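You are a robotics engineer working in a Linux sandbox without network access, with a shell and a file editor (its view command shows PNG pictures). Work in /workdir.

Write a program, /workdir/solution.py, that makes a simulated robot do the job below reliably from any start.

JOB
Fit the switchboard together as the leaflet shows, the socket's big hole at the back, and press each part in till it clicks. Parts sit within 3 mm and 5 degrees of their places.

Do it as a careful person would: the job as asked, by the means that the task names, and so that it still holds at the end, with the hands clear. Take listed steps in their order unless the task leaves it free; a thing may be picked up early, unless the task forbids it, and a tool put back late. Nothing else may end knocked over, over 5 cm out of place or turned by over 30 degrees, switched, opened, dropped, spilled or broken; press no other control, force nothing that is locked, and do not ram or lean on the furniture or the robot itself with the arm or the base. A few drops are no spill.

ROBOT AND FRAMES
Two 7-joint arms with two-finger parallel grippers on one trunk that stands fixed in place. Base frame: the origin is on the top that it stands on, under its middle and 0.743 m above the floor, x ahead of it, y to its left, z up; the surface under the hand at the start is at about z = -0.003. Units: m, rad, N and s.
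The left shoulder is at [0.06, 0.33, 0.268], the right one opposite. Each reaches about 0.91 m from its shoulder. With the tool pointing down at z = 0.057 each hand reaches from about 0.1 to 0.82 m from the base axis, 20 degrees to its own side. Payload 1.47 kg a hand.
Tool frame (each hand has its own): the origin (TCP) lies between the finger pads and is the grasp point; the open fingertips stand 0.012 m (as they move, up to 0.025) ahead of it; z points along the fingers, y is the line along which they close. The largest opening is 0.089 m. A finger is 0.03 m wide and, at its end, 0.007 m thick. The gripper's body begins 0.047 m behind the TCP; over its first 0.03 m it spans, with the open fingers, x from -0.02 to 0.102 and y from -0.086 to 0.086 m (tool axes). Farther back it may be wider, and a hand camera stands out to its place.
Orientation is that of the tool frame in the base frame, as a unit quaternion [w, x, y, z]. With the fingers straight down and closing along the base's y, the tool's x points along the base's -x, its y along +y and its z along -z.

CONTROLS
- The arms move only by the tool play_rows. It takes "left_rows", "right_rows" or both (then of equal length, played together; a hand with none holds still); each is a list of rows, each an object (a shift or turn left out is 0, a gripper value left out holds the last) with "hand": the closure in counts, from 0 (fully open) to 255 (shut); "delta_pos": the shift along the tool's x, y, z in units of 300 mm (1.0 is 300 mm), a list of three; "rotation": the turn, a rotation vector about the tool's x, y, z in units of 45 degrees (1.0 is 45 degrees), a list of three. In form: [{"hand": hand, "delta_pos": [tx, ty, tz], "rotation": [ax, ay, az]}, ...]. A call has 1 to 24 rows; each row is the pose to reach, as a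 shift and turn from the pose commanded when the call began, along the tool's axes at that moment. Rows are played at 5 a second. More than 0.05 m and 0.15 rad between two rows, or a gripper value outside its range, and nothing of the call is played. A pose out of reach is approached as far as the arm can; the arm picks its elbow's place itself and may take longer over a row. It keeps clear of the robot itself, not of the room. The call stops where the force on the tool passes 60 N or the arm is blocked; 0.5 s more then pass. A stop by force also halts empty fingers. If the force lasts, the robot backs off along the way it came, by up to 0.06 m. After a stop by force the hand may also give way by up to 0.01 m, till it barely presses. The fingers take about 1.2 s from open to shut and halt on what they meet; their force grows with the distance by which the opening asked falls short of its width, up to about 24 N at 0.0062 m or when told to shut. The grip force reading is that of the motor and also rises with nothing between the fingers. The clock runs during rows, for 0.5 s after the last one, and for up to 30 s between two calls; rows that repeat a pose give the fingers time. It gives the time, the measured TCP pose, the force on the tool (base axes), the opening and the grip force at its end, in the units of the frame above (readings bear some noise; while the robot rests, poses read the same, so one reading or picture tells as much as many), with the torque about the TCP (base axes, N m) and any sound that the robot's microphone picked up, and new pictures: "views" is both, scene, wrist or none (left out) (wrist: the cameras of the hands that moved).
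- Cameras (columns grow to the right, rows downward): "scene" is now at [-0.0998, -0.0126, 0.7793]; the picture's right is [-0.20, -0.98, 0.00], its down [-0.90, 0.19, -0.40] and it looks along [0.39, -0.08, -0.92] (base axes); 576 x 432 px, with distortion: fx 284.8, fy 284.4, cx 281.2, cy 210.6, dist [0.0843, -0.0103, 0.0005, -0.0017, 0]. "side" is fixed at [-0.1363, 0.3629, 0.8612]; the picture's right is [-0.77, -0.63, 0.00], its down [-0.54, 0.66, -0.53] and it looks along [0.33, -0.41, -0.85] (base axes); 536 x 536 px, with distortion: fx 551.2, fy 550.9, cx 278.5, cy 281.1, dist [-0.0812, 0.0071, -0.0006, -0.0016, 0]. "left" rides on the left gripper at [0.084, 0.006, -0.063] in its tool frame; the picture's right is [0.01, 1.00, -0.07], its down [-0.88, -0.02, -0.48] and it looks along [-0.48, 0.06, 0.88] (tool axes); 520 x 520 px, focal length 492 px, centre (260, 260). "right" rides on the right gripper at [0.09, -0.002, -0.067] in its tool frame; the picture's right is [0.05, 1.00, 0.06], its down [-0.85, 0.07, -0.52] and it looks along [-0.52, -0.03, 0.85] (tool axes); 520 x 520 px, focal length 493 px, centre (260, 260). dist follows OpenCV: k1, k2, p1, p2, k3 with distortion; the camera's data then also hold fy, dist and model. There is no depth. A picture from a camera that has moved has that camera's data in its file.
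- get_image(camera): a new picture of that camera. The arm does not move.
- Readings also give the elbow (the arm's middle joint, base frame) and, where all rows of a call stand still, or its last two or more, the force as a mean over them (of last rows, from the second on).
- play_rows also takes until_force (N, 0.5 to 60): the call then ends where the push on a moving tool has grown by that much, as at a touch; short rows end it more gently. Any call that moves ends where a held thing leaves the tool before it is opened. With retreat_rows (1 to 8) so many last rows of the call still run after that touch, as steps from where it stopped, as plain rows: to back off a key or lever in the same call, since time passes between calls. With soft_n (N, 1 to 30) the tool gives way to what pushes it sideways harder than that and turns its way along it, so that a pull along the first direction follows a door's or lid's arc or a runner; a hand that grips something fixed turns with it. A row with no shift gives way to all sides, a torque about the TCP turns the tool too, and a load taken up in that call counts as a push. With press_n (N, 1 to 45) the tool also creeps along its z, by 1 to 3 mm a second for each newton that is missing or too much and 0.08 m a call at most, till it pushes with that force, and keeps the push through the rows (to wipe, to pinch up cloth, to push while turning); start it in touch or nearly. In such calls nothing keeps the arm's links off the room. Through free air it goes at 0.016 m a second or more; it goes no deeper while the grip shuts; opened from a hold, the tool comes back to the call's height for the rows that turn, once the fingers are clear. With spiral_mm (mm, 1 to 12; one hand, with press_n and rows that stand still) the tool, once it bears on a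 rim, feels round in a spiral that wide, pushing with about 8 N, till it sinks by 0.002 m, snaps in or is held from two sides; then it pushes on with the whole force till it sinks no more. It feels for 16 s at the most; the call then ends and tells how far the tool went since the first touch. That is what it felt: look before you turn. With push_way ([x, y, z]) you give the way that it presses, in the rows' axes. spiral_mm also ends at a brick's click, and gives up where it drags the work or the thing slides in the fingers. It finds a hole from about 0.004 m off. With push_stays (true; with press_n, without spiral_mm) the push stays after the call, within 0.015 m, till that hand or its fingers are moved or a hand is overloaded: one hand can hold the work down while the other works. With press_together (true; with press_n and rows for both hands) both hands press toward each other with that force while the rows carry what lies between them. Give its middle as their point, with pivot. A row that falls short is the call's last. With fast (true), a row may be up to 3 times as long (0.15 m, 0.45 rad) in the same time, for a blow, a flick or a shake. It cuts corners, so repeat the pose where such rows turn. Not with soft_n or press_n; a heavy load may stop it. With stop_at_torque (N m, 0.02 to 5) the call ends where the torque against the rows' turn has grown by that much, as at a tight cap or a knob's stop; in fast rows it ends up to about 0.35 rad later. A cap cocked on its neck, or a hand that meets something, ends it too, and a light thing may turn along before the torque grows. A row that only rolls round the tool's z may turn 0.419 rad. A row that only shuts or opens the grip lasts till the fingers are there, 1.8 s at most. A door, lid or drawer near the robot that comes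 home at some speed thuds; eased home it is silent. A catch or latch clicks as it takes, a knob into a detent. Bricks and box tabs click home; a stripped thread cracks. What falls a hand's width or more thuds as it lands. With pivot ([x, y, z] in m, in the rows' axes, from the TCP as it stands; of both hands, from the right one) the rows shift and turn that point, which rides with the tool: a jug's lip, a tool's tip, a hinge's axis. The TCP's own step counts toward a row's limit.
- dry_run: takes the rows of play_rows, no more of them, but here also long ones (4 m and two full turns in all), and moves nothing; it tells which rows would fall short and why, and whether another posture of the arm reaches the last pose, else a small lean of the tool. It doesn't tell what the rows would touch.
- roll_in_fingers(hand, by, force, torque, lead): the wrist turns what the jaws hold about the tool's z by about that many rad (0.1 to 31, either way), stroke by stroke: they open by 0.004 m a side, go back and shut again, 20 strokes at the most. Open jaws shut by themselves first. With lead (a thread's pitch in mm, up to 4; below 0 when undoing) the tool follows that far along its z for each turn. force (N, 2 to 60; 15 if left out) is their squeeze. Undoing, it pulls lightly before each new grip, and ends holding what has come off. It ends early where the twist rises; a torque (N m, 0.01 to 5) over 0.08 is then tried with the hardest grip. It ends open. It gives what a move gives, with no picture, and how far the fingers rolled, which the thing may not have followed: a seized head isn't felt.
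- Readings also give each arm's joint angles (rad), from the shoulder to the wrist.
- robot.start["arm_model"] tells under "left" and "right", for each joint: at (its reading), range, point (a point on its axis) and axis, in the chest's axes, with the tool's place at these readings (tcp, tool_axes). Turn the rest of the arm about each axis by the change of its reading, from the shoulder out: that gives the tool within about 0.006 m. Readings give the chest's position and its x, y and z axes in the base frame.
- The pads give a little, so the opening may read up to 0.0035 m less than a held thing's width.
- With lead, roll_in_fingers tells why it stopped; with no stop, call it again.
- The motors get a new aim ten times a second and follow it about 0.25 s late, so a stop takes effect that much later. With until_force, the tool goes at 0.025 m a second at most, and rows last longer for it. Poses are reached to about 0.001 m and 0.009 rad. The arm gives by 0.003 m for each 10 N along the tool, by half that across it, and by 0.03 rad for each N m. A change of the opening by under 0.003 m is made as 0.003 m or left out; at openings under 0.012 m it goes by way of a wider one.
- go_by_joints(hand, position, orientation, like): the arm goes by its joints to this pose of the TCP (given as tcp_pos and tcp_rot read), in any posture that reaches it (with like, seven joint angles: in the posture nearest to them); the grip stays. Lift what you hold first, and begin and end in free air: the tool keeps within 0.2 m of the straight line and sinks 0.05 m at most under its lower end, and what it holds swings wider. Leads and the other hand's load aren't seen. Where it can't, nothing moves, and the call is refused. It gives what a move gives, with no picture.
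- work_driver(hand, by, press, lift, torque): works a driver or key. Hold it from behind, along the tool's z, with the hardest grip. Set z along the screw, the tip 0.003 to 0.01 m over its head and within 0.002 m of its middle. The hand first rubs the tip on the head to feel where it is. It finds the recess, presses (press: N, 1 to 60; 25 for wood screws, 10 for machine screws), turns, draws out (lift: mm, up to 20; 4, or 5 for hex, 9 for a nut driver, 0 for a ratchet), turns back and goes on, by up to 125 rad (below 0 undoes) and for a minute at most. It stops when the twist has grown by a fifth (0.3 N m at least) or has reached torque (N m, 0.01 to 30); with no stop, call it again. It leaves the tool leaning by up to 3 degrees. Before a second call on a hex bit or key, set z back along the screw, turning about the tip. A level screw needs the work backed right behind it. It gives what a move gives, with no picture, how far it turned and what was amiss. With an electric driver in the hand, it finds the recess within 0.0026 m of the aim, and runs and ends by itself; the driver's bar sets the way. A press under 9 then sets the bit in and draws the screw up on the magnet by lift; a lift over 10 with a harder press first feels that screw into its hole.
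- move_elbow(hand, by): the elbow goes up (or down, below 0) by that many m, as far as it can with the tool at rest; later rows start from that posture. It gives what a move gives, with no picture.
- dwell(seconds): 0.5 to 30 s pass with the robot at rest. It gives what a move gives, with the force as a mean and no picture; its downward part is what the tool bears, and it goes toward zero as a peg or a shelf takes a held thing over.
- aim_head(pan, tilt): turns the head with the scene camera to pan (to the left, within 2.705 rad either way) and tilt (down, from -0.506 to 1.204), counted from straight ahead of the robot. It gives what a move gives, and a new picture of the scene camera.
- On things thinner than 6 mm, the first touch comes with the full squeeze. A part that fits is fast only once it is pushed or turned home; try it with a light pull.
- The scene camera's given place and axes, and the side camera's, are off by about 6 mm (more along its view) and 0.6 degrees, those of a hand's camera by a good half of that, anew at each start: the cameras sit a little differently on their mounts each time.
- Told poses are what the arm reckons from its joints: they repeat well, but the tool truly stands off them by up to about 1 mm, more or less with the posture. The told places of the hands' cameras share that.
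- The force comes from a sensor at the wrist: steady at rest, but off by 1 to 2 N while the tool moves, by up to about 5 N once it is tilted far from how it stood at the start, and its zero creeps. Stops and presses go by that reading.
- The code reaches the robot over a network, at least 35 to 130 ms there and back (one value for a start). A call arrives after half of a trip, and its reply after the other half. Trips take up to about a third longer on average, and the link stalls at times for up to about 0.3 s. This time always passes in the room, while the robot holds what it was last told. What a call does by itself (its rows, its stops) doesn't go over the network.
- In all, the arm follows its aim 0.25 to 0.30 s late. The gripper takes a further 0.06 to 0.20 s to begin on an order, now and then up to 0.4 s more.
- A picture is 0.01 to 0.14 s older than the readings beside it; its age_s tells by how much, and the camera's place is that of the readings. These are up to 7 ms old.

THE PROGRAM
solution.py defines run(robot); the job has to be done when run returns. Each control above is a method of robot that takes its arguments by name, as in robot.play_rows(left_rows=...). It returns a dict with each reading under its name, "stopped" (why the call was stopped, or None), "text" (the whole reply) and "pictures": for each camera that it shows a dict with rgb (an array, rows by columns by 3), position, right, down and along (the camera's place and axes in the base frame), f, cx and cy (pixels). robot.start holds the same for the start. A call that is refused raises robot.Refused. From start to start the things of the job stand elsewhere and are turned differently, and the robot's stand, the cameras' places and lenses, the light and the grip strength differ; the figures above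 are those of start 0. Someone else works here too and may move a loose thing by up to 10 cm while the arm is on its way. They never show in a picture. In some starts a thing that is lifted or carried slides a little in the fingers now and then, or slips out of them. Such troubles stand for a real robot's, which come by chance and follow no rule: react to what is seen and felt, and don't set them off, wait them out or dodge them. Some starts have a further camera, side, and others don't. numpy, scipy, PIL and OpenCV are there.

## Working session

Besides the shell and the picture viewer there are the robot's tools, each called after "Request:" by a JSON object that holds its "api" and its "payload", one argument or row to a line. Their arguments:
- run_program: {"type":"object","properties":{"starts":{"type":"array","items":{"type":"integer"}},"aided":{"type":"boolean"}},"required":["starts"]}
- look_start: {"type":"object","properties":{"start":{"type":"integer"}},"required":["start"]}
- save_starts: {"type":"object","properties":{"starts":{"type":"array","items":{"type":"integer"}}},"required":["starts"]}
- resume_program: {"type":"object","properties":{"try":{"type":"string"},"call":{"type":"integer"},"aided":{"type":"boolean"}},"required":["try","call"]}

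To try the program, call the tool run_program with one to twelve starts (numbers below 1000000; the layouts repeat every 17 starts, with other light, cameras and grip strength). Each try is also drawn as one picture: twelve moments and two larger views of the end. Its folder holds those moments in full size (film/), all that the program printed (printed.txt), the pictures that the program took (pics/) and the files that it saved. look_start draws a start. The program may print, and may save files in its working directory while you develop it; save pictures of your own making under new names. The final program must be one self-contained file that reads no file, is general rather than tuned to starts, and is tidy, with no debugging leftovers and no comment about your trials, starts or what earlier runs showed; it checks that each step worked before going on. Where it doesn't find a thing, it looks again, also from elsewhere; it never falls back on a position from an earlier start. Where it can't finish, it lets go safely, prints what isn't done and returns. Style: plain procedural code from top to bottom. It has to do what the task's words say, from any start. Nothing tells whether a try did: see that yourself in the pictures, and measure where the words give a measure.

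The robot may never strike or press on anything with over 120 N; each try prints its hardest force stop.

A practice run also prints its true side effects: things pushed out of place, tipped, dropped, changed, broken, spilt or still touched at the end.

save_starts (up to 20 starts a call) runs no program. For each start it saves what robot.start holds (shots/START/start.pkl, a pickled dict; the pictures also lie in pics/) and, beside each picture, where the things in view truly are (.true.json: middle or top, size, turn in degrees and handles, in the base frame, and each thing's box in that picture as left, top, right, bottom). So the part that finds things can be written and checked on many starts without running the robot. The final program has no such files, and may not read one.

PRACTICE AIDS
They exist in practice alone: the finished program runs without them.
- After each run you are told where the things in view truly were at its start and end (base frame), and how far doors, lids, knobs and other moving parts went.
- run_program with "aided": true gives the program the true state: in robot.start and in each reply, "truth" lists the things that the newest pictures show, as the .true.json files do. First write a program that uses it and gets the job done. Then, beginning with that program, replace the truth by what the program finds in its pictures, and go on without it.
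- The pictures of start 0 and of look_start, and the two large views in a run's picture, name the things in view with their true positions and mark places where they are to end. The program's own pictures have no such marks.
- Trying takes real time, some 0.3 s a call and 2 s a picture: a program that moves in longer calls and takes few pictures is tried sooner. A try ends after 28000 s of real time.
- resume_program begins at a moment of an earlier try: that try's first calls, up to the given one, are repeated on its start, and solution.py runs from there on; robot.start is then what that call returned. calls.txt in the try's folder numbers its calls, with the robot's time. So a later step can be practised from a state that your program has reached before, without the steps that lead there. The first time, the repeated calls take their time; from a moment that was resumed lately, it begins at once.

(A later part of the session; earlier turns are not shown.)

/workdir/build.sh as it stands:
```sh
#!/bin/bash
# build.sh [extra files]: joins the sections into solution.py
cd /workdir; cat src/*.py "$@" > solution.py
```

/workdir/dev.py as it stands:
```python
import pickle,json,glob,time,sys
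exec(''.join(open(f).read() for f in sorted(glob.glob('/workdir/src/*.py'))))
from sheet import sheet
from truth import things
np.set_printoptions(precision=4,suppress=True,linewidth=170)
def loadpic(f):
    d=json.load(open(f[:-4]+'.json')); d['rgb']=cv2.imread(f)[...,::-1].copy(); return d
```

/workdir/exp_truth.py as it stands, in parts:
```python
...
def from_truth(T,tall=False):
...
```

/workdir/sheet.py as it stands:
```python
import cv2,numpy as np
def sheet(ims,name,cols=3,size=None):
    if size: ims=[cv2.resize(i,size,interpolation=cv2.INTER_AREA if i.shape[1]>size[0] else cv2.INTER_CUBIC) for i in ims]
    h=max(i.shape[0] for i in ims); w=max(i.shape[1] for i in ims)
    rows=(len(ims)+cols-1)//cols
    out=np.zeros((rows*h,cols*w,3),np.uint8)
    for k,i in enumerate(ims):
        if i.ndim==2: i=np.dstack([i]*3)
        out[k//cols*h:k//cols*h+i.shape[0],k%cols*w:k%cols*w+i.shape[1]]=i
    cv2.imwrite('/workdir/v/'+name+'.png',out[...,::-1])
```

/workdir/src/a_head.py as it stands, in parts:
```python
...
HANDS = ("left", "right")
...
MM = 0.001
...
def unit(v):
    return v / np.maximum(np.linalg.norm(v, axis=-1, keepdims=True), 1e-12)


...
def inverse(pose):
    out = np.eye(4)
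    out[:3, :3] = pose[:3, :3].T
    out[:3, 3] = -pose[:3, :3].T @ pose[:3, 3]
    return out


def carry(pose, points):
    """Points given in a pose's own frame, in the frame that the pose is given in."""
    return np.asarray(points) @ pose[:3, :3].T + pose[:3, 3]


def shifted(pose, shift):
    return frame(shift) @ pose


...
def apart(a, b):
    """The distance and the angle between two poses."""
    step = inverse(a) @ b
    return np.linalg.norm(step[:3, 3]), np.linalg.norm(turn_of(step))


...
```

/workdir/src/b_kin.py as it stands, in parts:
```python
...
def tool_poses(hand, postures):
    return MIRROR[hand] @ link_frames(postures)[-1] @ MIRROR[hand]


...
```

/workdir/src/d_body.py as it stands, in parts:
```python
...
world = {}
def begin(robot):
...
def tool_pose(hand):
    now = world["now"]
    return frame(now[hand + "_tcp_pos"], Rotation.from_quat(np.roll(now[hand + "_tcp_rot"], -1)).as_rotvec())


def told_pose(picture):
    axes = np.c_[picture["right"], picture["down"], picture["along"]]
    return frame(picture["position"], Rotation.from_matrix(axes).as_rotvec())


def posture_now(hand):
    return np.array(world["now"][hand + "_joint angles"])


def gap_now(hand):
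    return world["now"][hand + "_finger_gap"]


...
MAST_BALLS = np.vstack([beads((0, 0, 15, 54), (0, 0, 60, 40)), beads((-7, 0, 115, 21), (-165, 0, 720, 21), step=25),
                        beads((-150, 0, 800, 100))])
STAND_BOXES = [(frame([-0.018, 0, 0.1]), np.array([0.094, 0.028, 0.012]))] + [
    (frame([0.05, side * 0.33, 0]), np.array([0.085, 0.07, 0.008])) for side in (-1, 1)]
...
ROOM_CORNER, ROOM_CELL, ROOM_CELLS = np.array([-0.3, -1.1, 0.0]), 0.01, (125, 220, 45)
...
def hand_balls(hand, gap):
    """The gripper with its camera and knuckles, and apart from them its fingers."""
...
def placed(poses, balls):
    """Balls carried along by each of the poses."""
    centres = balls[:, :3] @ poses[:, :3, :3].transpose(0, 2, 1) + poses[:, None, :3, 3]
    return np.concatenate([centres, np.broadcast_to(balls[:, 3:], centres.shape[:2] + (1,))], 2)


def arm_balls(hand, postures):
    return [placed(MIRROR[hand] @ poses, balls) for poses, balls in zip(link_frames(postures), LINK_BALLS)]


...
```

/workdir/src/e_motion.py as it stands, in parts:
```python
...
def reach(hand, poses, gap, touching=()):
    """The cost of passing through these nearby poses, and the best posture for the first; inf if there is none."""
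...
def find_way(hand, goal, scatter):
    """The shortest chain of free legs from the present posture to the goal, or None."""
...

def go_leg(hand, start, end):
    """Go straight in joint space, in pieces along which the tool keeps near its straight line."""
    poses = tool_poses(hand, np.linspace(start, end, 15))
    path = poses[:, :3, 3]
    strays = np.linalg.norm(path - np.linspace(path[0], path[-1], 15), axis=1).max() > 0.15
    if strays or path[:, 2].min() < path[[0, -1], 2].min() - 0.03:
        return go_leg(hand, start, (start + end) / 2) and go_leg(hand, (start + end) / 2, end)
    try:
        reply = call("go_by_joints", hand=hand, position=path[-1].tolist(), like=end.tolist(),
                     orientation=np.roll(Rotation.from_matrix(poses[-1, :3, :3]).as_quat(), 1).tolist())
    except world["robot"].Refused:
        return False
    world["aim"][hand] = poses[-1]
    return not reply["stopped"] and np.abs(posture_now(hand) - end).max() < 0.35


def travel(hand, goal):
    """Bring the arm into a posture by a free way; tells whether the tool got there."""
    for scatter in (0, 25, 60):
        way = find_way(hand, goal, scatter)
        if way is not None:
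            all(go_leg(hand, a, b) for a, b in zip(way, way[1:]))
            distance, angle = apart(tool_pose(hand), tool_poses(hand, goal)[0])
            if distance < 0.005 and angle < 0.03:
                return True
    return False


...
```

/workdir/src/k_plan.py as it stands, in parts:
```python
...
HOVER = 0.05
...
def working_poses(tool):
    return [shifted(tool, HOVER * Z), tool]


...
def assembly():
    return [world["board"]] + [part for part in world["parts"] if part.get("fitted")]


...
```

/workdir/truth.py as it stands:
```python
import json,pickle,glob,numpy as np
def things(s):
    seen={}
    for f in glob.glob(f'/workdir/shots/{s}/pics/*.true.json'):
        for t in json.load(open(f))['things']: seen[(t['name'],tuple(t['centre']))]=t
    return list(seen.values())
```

View /workdir/runs/008_start15/film.png

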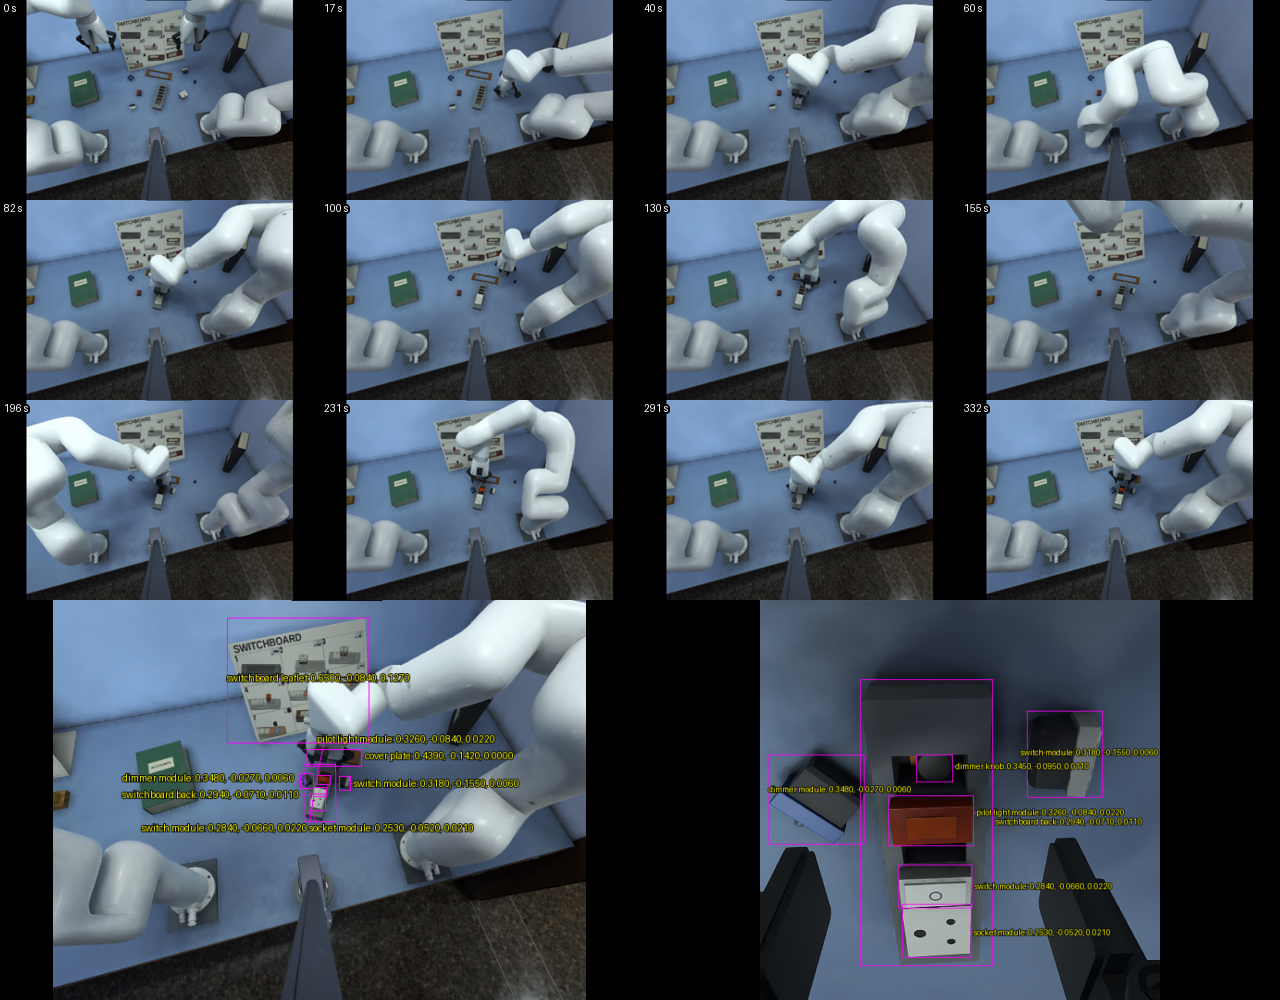

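```bash
cd /workdir; sed -n '70,86p;134,150p' runs/008_start15/calls.txt | cut -c1-330; cat > t7.py <<'E'
from dev import *
L=pickle.load(open('runs/008_start15/log.pkl','rb'))
ims=[]
for i,l in enumerate(L):
    I=np.ascontiguousarray(np.uint8(255*(l[1]['rgb']/255)**.8)); cv2.putText(I,f'{i} {l[3][0]} {l[3][1]}',(5,30),0,1,(255,255,0),2); ims.append(I)
    if l[3][0]=='carry': 
        world['now']=l[2]; print(i,apart(tool_pose(l[0]),shifted(l[3][2]@l[3][3],HOVER*Z)),l[2][l[0]+'_joint angles'])
sheet(ims[:24],'a',6,(300,300))
E
python t7.py
```

```text
70 111.5 s go_by_joints
71 112.6 s go_by_joints
72 113.6 s dwell
73 113.7 s get_image
74 114.6 s play_rows
75 117.5 s play_rows
76 119.1 s play_rows
77 120.7 s play_rows
78 121.9 s go_by_joints
79 123.1 s dwell
80 123.2 s get_image
81 129.7 s play_rows
82 131.4 s play_rows
83 133.2 s play_rows
84 134.2 s dwell
85 134.3 s get_image
86 135.3 s go_by_joints
134 214.9 s play_rows
135 216.7 s play_rows
136 217.9 s go_by_joints
137 219.2 s dwell
138 219.2 s get_image
139 229.2 s play_rows
140 230.5 s play_rows
141 232.0 s play_rows
142 233.1 s dwell
143 233.1 s get_image
144 234.2 s go_by_joints
145 235.7 s go_by_joints
146 237.4 s go_by_joints
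147 239.6 s go_by_joints
148 241.2 s play_rows
149 243.7 s play_rows
150 247.4 s play_rows
1 (np.float64(0.0004410259282585543), np.float64(0.0024592335507999225)) [0.808, -0.204, 0.162, 2.695, 0.056, 0.649, -0.229]
5 (np.float64(0.0003508622470299458), np.float64(0.002705628856131793)) [0.401, 0.019, 0.197, 2.442, 0.478, 1.005, 0.689]
9 (np.float64(0.0006316274183455308), np.float64(0.006216963807271716)) [0.321, -0.082, -0.084, 2.642, -0.019, 0.583, -2.361]
12 (np.float64(0.18105843705218377), np.float64(1.447667022749608)) [0.791, 0.271, 0.243, 2.71, 1.651, -1.031, -0.202]
16 (np.float64(0.0006021616738765127), np.float64(0.007346201385386236)) [0.901, 0.606, -0.017, 1.569, 0.223, 1.407, 0.374]
20 (np.float64(0.23792108404506154), np.float64(1.740857530415979)) [0.981, 0.194, 0.038, 2.419, 0.665, -0.489, -0.403]
24 (np.float64(0.0001686380181436766), np.float64(0.0020139112263489515)) [0.815, -0.182, 0.021, 2.649, 0.005, 0.674, -1.89]
28 (np.float64(0.0006688647954382697), np.float64(0.0026647892360632855)) [0.361, -0.152, 0.333, 2.564, 0.077, 0.723, 1.574]
```

View /workdir/v/a.png

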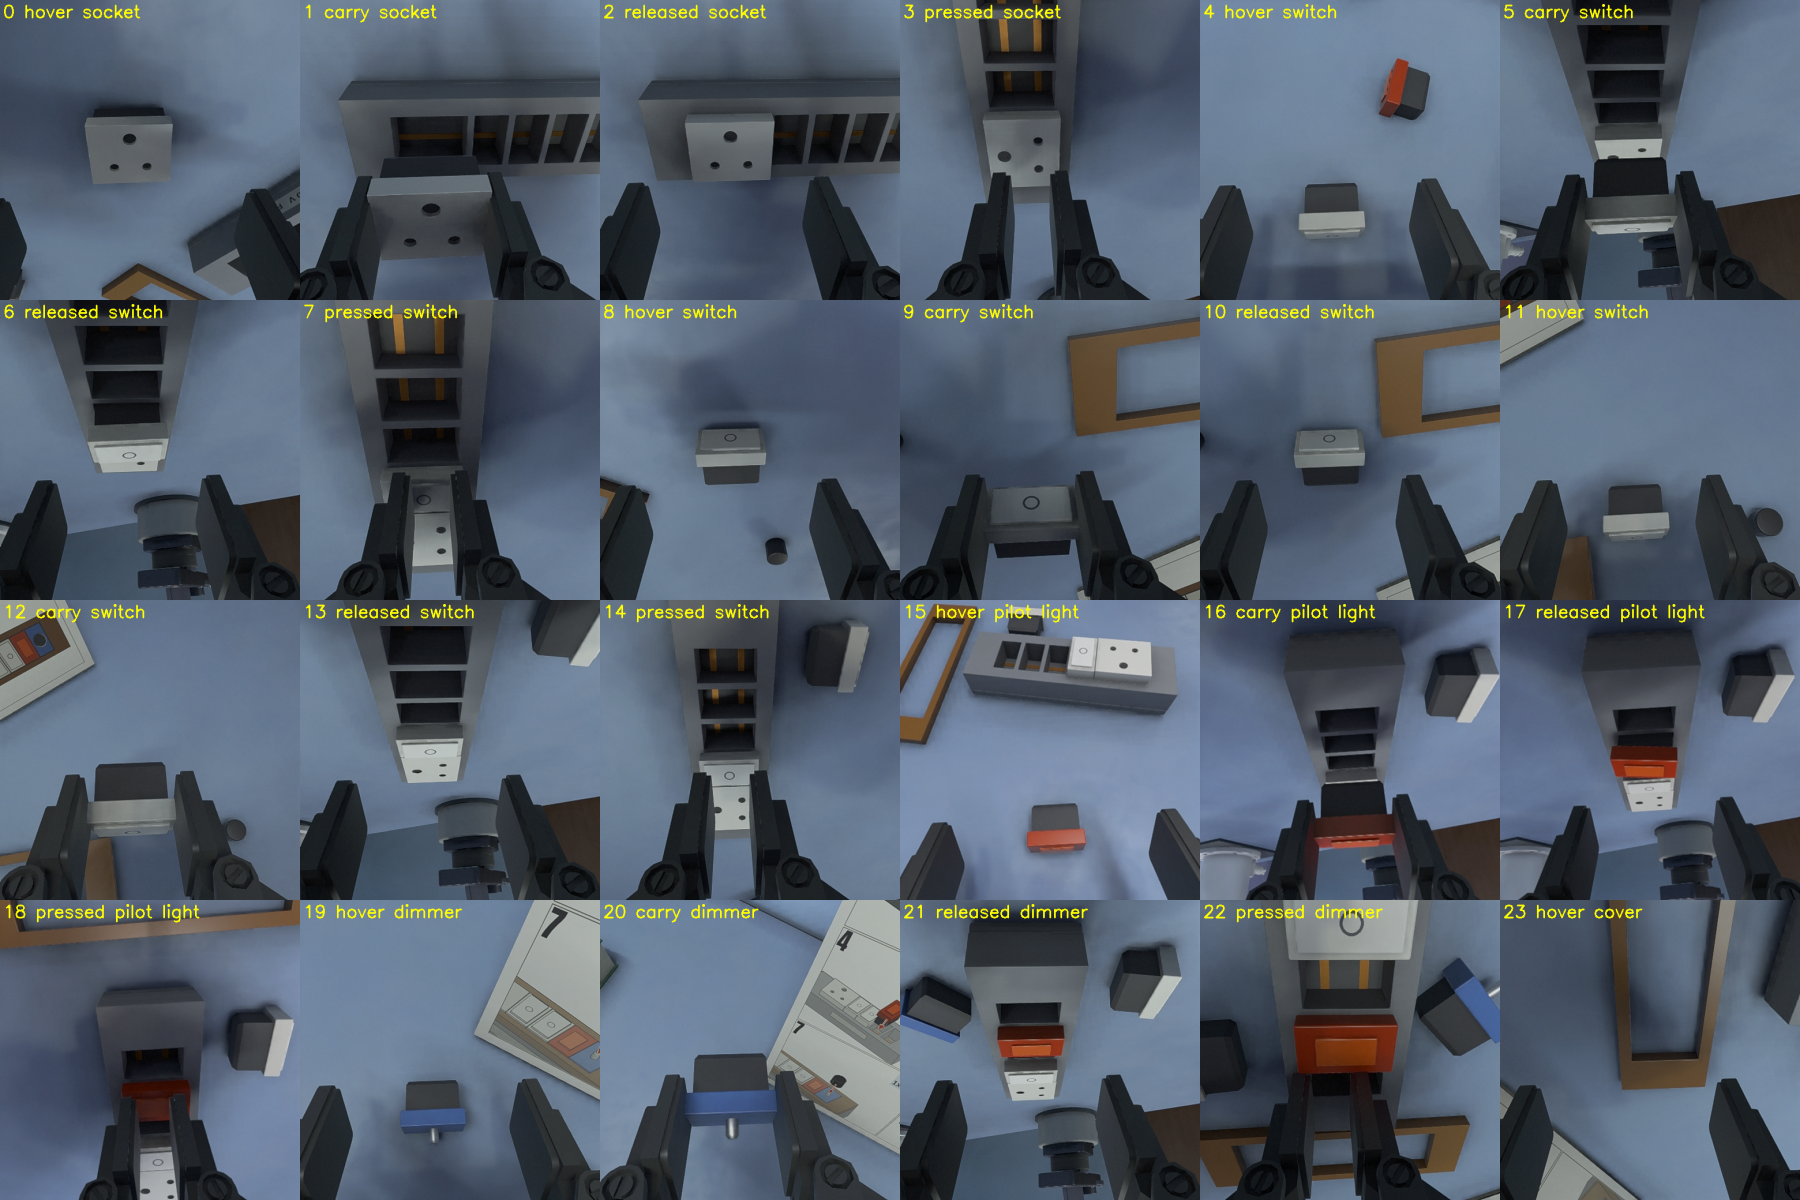

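```bash
cd /workdir && cat > exp3.py <<'E'
import pickle
def run(robot):
    st=pickle.load(open('/workdir/shots/15/start.pkl','rb'))
    class R: start=st
    begin(R); world['robot']=robot; world['now']=dict(robot.start)
    import sys; sys.path.insert(0,'/workdir')
    from truth import things
    from_truth(things(15))
    L=pickle.load(open('/workdir/runs/008_start15/log.pkl','rb')); l=L[12]
    part=world['parts'][3]; world['held']['right']=dict(part=part,in_hand=inverse(l[3][3]))
    c,q=reach('right',working_poses(l[3][2]@l[3][3]),0.059,[part]+assembly())
    print(posture_now('right'),q.round(2))
    way=find_way('right',q,0); print(way.round(2))
    global call
    c0=call
    def call(c,**a):
        try:
            r=c0(c,**a); print(c,np.round(a['like'],2),posture_now('right'),r['stopped']); return r
        except robot.Refused as e: print('REFUSED',np.round(a['like'],2),e); raise
    print(travel('right',q))
    a=posture_now('right')
    for s in (.25,.5,.75,1): print(go_leg('right',posture_now('right'),a+s*(q-a)))
E
./build.sh exp_truth.py exp3.py
```

```text
(no output)
```

Request:
{"api": "resume_program", "payload": {
  "try": "008_start15",
  "call": 77,
  "aided": true
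}}

```text
start 15: the program ran to its end; ended at 128 s after 8 calls; force stops 0; side effects: sb6 switch is still touched; picture: runs/009_start15/film.png
truly, at the start (base frame, m): switchboard back middle [0.294, -0.071, 0.011], turned -24.0 degrees; socket module middle [0.276, -0.216, 0.01], turned 111.0 degrees; switch module middle [0.253, 0.112, 0.006], turned 5.0 degrees; switch module middle [0.459, -0.276, 0.006], turned -174.0 degrees; pilot light module middle [0.344, 0.062, 0.006], turned -102.0 degrees; dimmer module middle [0.468, 0.103, 0.006], turned 38.0 degrees; cover plate middle [0.468, -0.089, 0.0], turned -113.0 degrees; dimmer knob middle [0.364, -0.321, 0.002], turned 19.0 degrees; green ledger middle [0.432, 0.409, 0.02], turned -79.0 degrees; switchboard leaflet middle [0.65, -0.084, 0.127], turned -84.0 degrees; black ledger middle [0.467, -0.596, 0.102], turned -32.0 degrees
truly, at the end (base frame, m): switchboard back middle [0.294, -0.071, 0.011], turned -24.0 degrees; socket module middle [0.252, -0.052, 0.021], turned -24.0 degrees; switch module middle [0.283, -0.066, 0.022], turned -24.0 degrees; switch module middle [0.3, -0.074, 0.073], turned -24.0 degrees; pilot light module middle [0.344, 0.062, 0.006], turned -102.0 degrees; dimmer module middle [0.468, 0.103, 0.006], turned 38.0 degrees; cover plate middle [0.426, -0.135, 0.0], turned -113.0 degrees; dimmer knob middle [0.364, -0.321, 0.002], turned 19.0 degrees; switchboard leaflet middle [0.65, -0.084, 0.127], turned -84.0 degrees
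[ 1.115  0.503 -0.068  2.71   1.532 -0.93   0.082] [0.53 0.05 0.02 2.4  0.46 1.03 0.66]
[[ 1.12  0.5  -0.07  2.71  1.53 -0.93  0.08]
 [ 0.79  0.27  0.24  2.71  1.66 -1.03 -0.21]
 [ 0.55 -0.2   0.    2.55  0.    0.79  0.66]
 [ 0.53  0.05  0.02  2.4   0.46  1.03  0.66]]
go_by_joints [ 0.79  0.27  0.24  2.71  1.66 -1.03 -0.21] [ 0.787  0.269  0.246  2.705  1.66  -1.03  -0.215] None
REFUSED [ 0.55 -0.2   0.    2.55  0.    0.79  0.66] it found no way there; nothing moved
REFUSED [ 0.55 -0.2   0.    2.55  0.    0.79  0.66] it found no way there; nothing moved
REFUSED [ 0.55 -0.2   0.    2.55  0.    0.79  0.66] it found no way there; nothing moved
False
go_by_joints [ 0.72  0.22  0.19  2.63  1.36 -0.52  0.  ] [ 6.740e-01  2.220e-01  2.390e-01  2.625e+00  1.360e+00 -5.290e-01
  2.000e-03] None
True
go_by_joints [ 0.66  0.16  0.13  2.55  1.06 -0.    0.22] [0.674 0.162 0.112 2.55  1.045 0.007 0.236] None
True
go_by_joints [0.59 0.11 0.08 2.47 0.76 0.51 0.44] [0.635 0.108 0.033 2.473 0.777 0.517 0.428] None
True
go_by_joints [0.53 0.05 0.02 2.4  0.46 1.03 0.66] [ 0.583  0.054 -0.035  2.398  0.466  1.025  0.656] None
True
```

```bash
cd /workdir && python - <<'E'
s=open('src/e_motion.py').read()
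old=s[s.index("def go_leg"):s.index("def travel(hand, goal)")]
new='''def go_leg(hand, start, end):
    """Go straight in joint space, in halves where the tool would swing wide or the move is refused."""
    poses = tool_poses(hand, np.linspace(start, end, 15))
    path, middle = poses[:, :3, 3], (start + end) / 2
    strays = np.linalg.norm(path - np.linspace(path[0], path[-1], 15), axis=1).max() > 0.15
    if not strays and path[:, 2].min() > path[[0, -1], 2].min() - 0.03:
        try:
            reply = call("go_by_joints", hand=hand, position=path[-1].tolist(), like=end.tolist(),
                         orientation=np.roll(Rotation.from_matrix(poses[-1, :3, :3]).as_quat(), 1).tolist())
            world["aim"][hand] = poses[-1]
            return not reply["stopped"] and np.abs(posture_now(hand) - end).max() < 0.35
        except world["robot"].Refused:
            if np.abs(end - start).max() < 0.4:
                return False
    return go_leg(hand, start, middle) and go_leg(hand, middle, end)


'''
open('src/e_motion.py','w').write(s.replace(old,new))
E
cat > src/f_views.py <<'E'
# ---------------------------------------------------------------- pictures

def view_of(camera, picture):
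    """A picture with its camera's data, taken with the robot as it stands now."""
    view = {"camera": camera, "told": told_pose(picture), "offset": np.eye(4),
            "focus": np.array([picture["f"], picture.get("fy", picture["f"])]),
            "centre": np.array([picture["cx"], picture["cy"]]) - 0.5, "bend": picture.get("dist", [0, 0])[:2],
            "log": np.log(cv2.GaussianBlur(picture["rgb"].astype(np.float32), (0, 0), 0.7) + 12)}
    view["robot"] = robot_depth(view)
    view["tint"], view["bare"] = against_table(view)
    return view


def camera_pose(view):
    return view["told"] @ world["fix"][view["camera"]] @ view["offset"]


def project(view, points):
    """The pixels and depths of points."""
    local = carry(inverse(camera_pose(view)), points)
    flat = (local[..., :2] / np.maximum(local[..., 2:], 0.005)).clip(-2, 2)
    square = (flat ** 2).sum(-1, keepdims=True)
    flat = flat * (1 + square * (view["bend"][0] + square * view["bend"][1]))
    return flat * view["focus"] + view["centre"], local[..., 2]


def lookup(image, pixels):
    column, row = np.moveaxis(pixels + 0.5, -1, 0).astype(int)
    return image[row.clip(0, image.shape[0] - 1), column.clip(0, image.shape[1] - 1)]


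def sight(view, points):
    """The pixels of points, and which of them lie in the picture and not behind the robot."""
    pixels, depth = project(view, points)
    return pixels, (depth > 0.02) & (depth < lookup(view["robot"], pixels))


def box_corners(pose, half):
    return carry(pose, half * list(itertools.product((-1, 1), repeat=3)))


def paint_hull(image, view, points, value, margin=0):
    outline = cv2.convexHull(project(view, points)[0].round().astype(np.int32))
    cv2.fillConvexPoly(image, outline, value)
    cv2.polylines(image, [outline], True, value, 2 * margin + 1)


def robot_depth(view):
    """How far each pixel sees before it meets the robot; nought along the picture's border."""
    balls = [MAST_BALLS]
    for hand in HANDS:
        balls += [link[0] for link in arm_balls(hand, posture_now(hand))]
        balls += [placed(tool_pose(hand)[None], group)[0] for group in hand_balls(hand, gap_now(hand))]
    balls = np.vstack(balls)
    depths = project(view, balls[:, :3])[1]
    sphere = 1.1 * unit(np.array(list(itertools.product((-1, 0, 1), repeat=3))))
    image = np.full(view["log"].shape[:2], 9, np.float32)
    for pose, half in STAND_BOXES:
        corners = box_corners(pose, half)
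        if project(view, corners)[1].min() > 0.02:
            paint_hull(image, view, corners, project(view, corners)[1].min() - 0.05, 3)
    for k in np.argsort(-depths):
        if depths[k] > balls[k, 3] + 0.01:
            paint_hull(image, view, balls[k, :3] + balls[k, 3] * sphere, depths[k] - balls[k, 3], 3)
    return cv2.rectangle(image, (0, 0), (image.shape[1] - 1, image.shape[0] - 1), 0, 5)


def spread(values, known):
    """A smooth image that follows the values where they are known."""
    size = known.shape[::-1]
    small = cv2.resize(np.dstack([values * known[..., None], known]).astype(np.float32), None, fx=0.125, fy=0.125,
                       interpolation=cv2.INTER_AREA)
    small = sum(weight * cv2.GaussianBlur(small, (0, 0), width) for width, weight in ((2, 1), (6, 0.03), (25, 0.001)))
    return cv2.resize(small[..., :-1] / np.maximum(small[..., -1:], 1e-12), size)


def against_table(view):
    """Each pixel's lightness, warmth and greenness against the table top near it, and where that lies bare."""
    mixer = np.array([[1 / 3, 1 / 3, 1 / 3], [1, 0, -1], [-0.5, 1, -0.5]], np.float32)
    tint = view["log"] @ mixer.T
    soft = cv2.GaussianBlur(tint, (0, 0), 1.3)
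    rough = cv2.morphologyEx(soft[..., 0], cv2.MORPH_GRADIENT, np.ones((9, 9)))
    plain = (rough < 0.14) & (view["robot"] > 8)
    plain &= soft[..., 0] > np.percentile(soft[..., 0], 90) - 0.7
    samples = soft[plain][::max(1, plain.sum() // 400), 1:] if plain.any() else np.zeros((1, 2))
    votes = (np.linalg.norm(samples[:, None] - samples, axis=2) < 0.07).sum(1) * np.exp(-3 * samples[:, 0])
    bare = np.linalg.norm(soft[..., 1:] - samples[votes.argmax()], axis=2) < 0.07
    for _ in range(6):
        table = spread(soft, bare & (rough < 0.14))
        light, warm, green = np.moveaxis(soft - table, -1, 0)
        bare = (np.hypot(warm, 1.5 * green) < 0.1) & (np.abs(light + 0.15) < 0.4) & (view["robot"] > 8)
    return tint - table, bare


E
cat >> dev.py <<'E'
exec(open('/workdir/exp_truth.py').read())
class Fake: pass
def load_run(run):
    s=int(run.split('start')[1]); r=Fake(); r.start=pickle.load(open(f'/workdir/shots/{s}/start.pkl','rb')); begin(r)
    V=[]
    for l in pickle.load(open(f'/workdir/runs/{run}/log.pkl','rb')):
        world['now']=l[2]; v=view_of(l[0],l[1]); v['rgb']=l[1]['rgb']; v['log_']=l; V.append(v)
    return s,V
RUNS=['007_start%d'%k for k in (1,2,3,4,5,6,7,8,9,10,12,16)]+['006_start13']
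E
cat > t7.py <<'E'
from dev import *
ims=[]
for r in RUNS[int(sys.argv[1])::2][:6]:
    t=time.time(); s,V=load_run(r); print(s,(time.time()-t)/len(V))
    for v in V[:3]+V[-3:]:
        I=v['rgb'].copy(); I[v['bare']]=I[v['bare']]//2+np.uint8([0,110,0]); m=v['robot']<8; I[m]=I[m]//2+np.uint8([100,0,0]); ims.append(I)
sheet(ims,'a',6,(320,280))
E
python t7.py 0
```

```text
1 0.0605109797583686
3 0.06669566035270691
5 0.05491647124290466
7 0.05570271280076769
9 0.052475690841674805
12 0.05301682154337565
```

View /workdir/v/a.png

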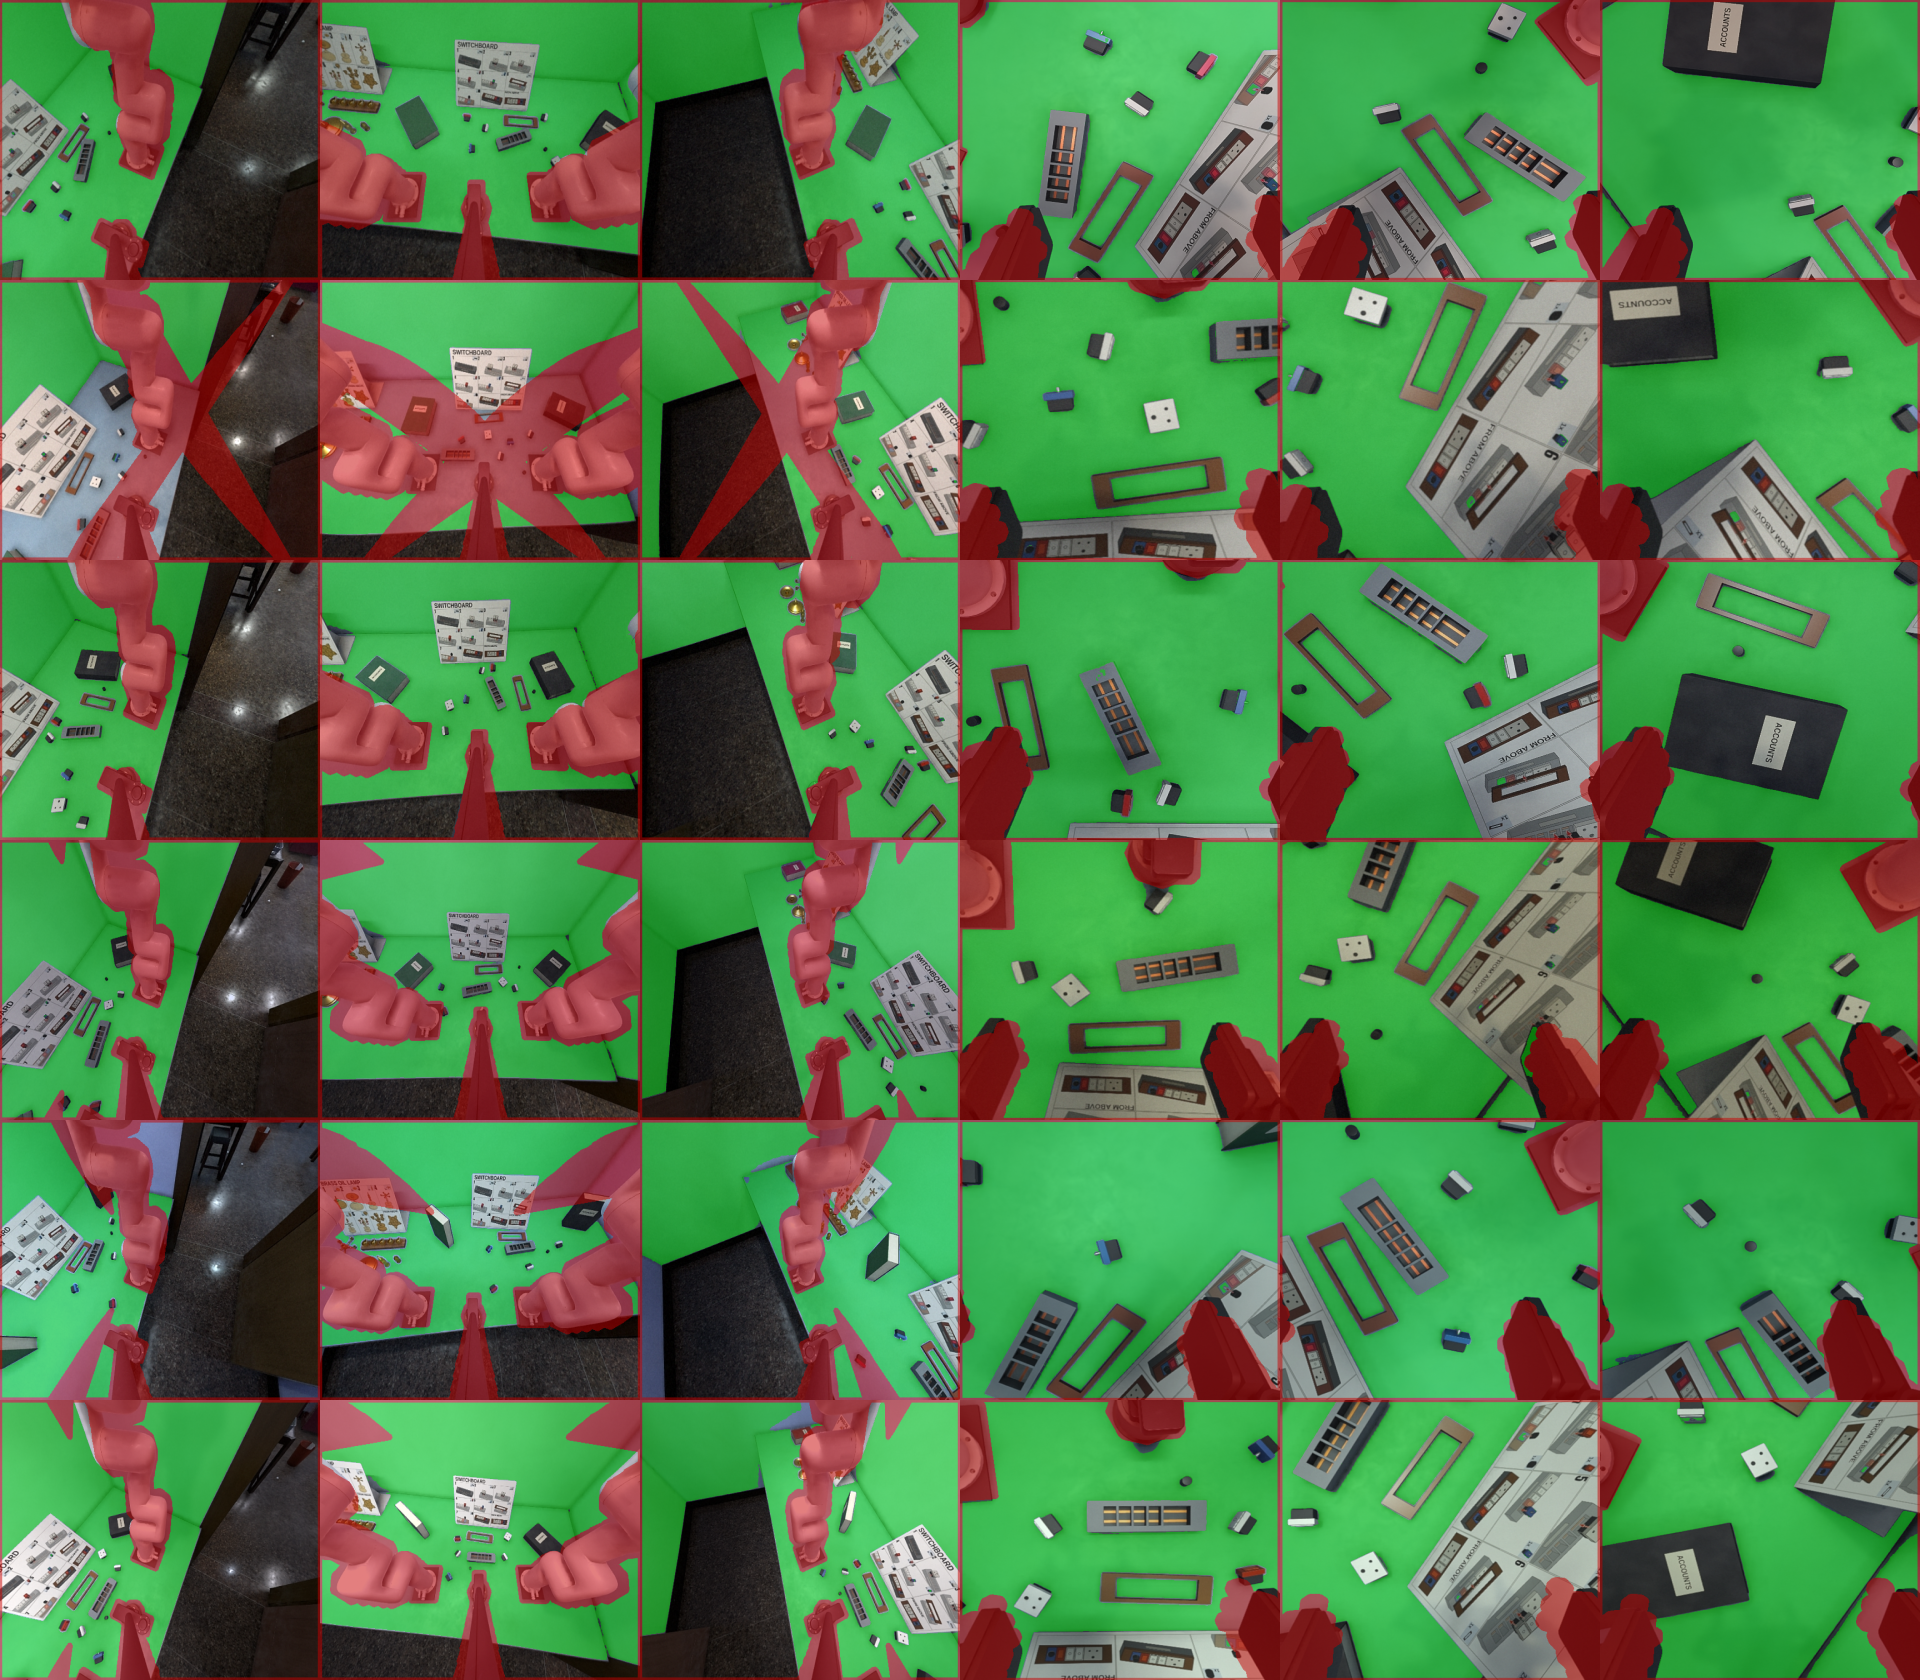

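```bash
cd /workdir && python - <<'E'
s=open('src/f_views.py').read()
s=s.replace('''    flat = (local[..., :2] / np.maximum(local[..., 2:], 0.005)).clip(-2, 2)
    square = (flat ** 2).sum(-1, keepdims=True)
''','''    flat = local[..., :2] / np.maximum(local[..., 2:], 0.01)
    square = np.minimum(flat[..., :1] ** 2 + flat[..., 1:] ** 2, 2.5)
''')
old=s[s.index("    plain = (rough"):s.index("    bare = np.linalg.norm(soft[..., 1:] - samples")]
s=s.replace(old,'''    plain = (rough < 0.14) & (soft[..., 0] > np.percentile(soft[..., 0], 90) - 0.7)
    ground = ground_points(0.02).reshape(-1, 3)
    pixels, seen = sight(view, ground)
    nearest = np.argsort(np.linalg.norm(ground - view["told"][:3, 3], axis=1) + 9 * ~(seen & lookup(plain, pixels)))
    samples = lookup(soft, pixels[nearest[:np.clip(seen.sum() // 2, 1, 400)]])[:, 1:]
    votes = (np.linalg.norm(samples[:, None] - samples, axis=2) < 0.07).sum(1) * np.exp(-3 * samples[:, 0])
''')
s=s.replace('''def spread(values''','''def ground_points(step):
    """A grid of points on the table's plane, over the whole room."""
    x, y = (low + np.arange(round(count * ROOM_CELL / step)) * step for low, count in zip(ROOM_CORNER[:2], ROOM_CELLS))
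    return np.stack(np.broadcast_arrays(x[:, None], y, world["table"]), 2)


def spread(values''')
s=s.replace('''            paint_hull(image, view, balls[k, :3] + balls[k, 3] * sphere, depths[k] - balls[k, 3], 3)''','''            paint_hull(image, view, balls[k, :3] + (balls[k, 3] + MM) * sphere, depths[k] - balls[k, 3], 3)''')
open('src/f_views.py','w').write(s)
E
cat > t7.py <<'E'
from dev import *
ims=[]
for r in RUNS[:]:
    s,V=load_run(r); G=ground_points(0.005); best=np.zeros(G.shape[:2]); n=best.copy(); b=best.copy()
    for v in V[:3]:
        px,seen=sight(v,G)
        L=cv2.GaussianBlur(v['log'].mean(2),(0,0),1.2)
        val=cv2.morphologyEx(L,cv2.MORPH_BLACKHAT,np.ones((15,15)))
        best+=lookup(val,px)*seen; n+=seen; b+=seen&lookup(v['bare'],px)
    I=np.dstack([np.uint8(255*(1-np.clip(best/n.clip(1)/.25,0,1)))]*3); I[(b<=n/2)]=(160,60,60); I[n==0]=(0,0,90)
    ims.append(I[::-1,::-1])
sheet(ims,'a',4)
E
python t7.py 0
```

```text
(no output)
```

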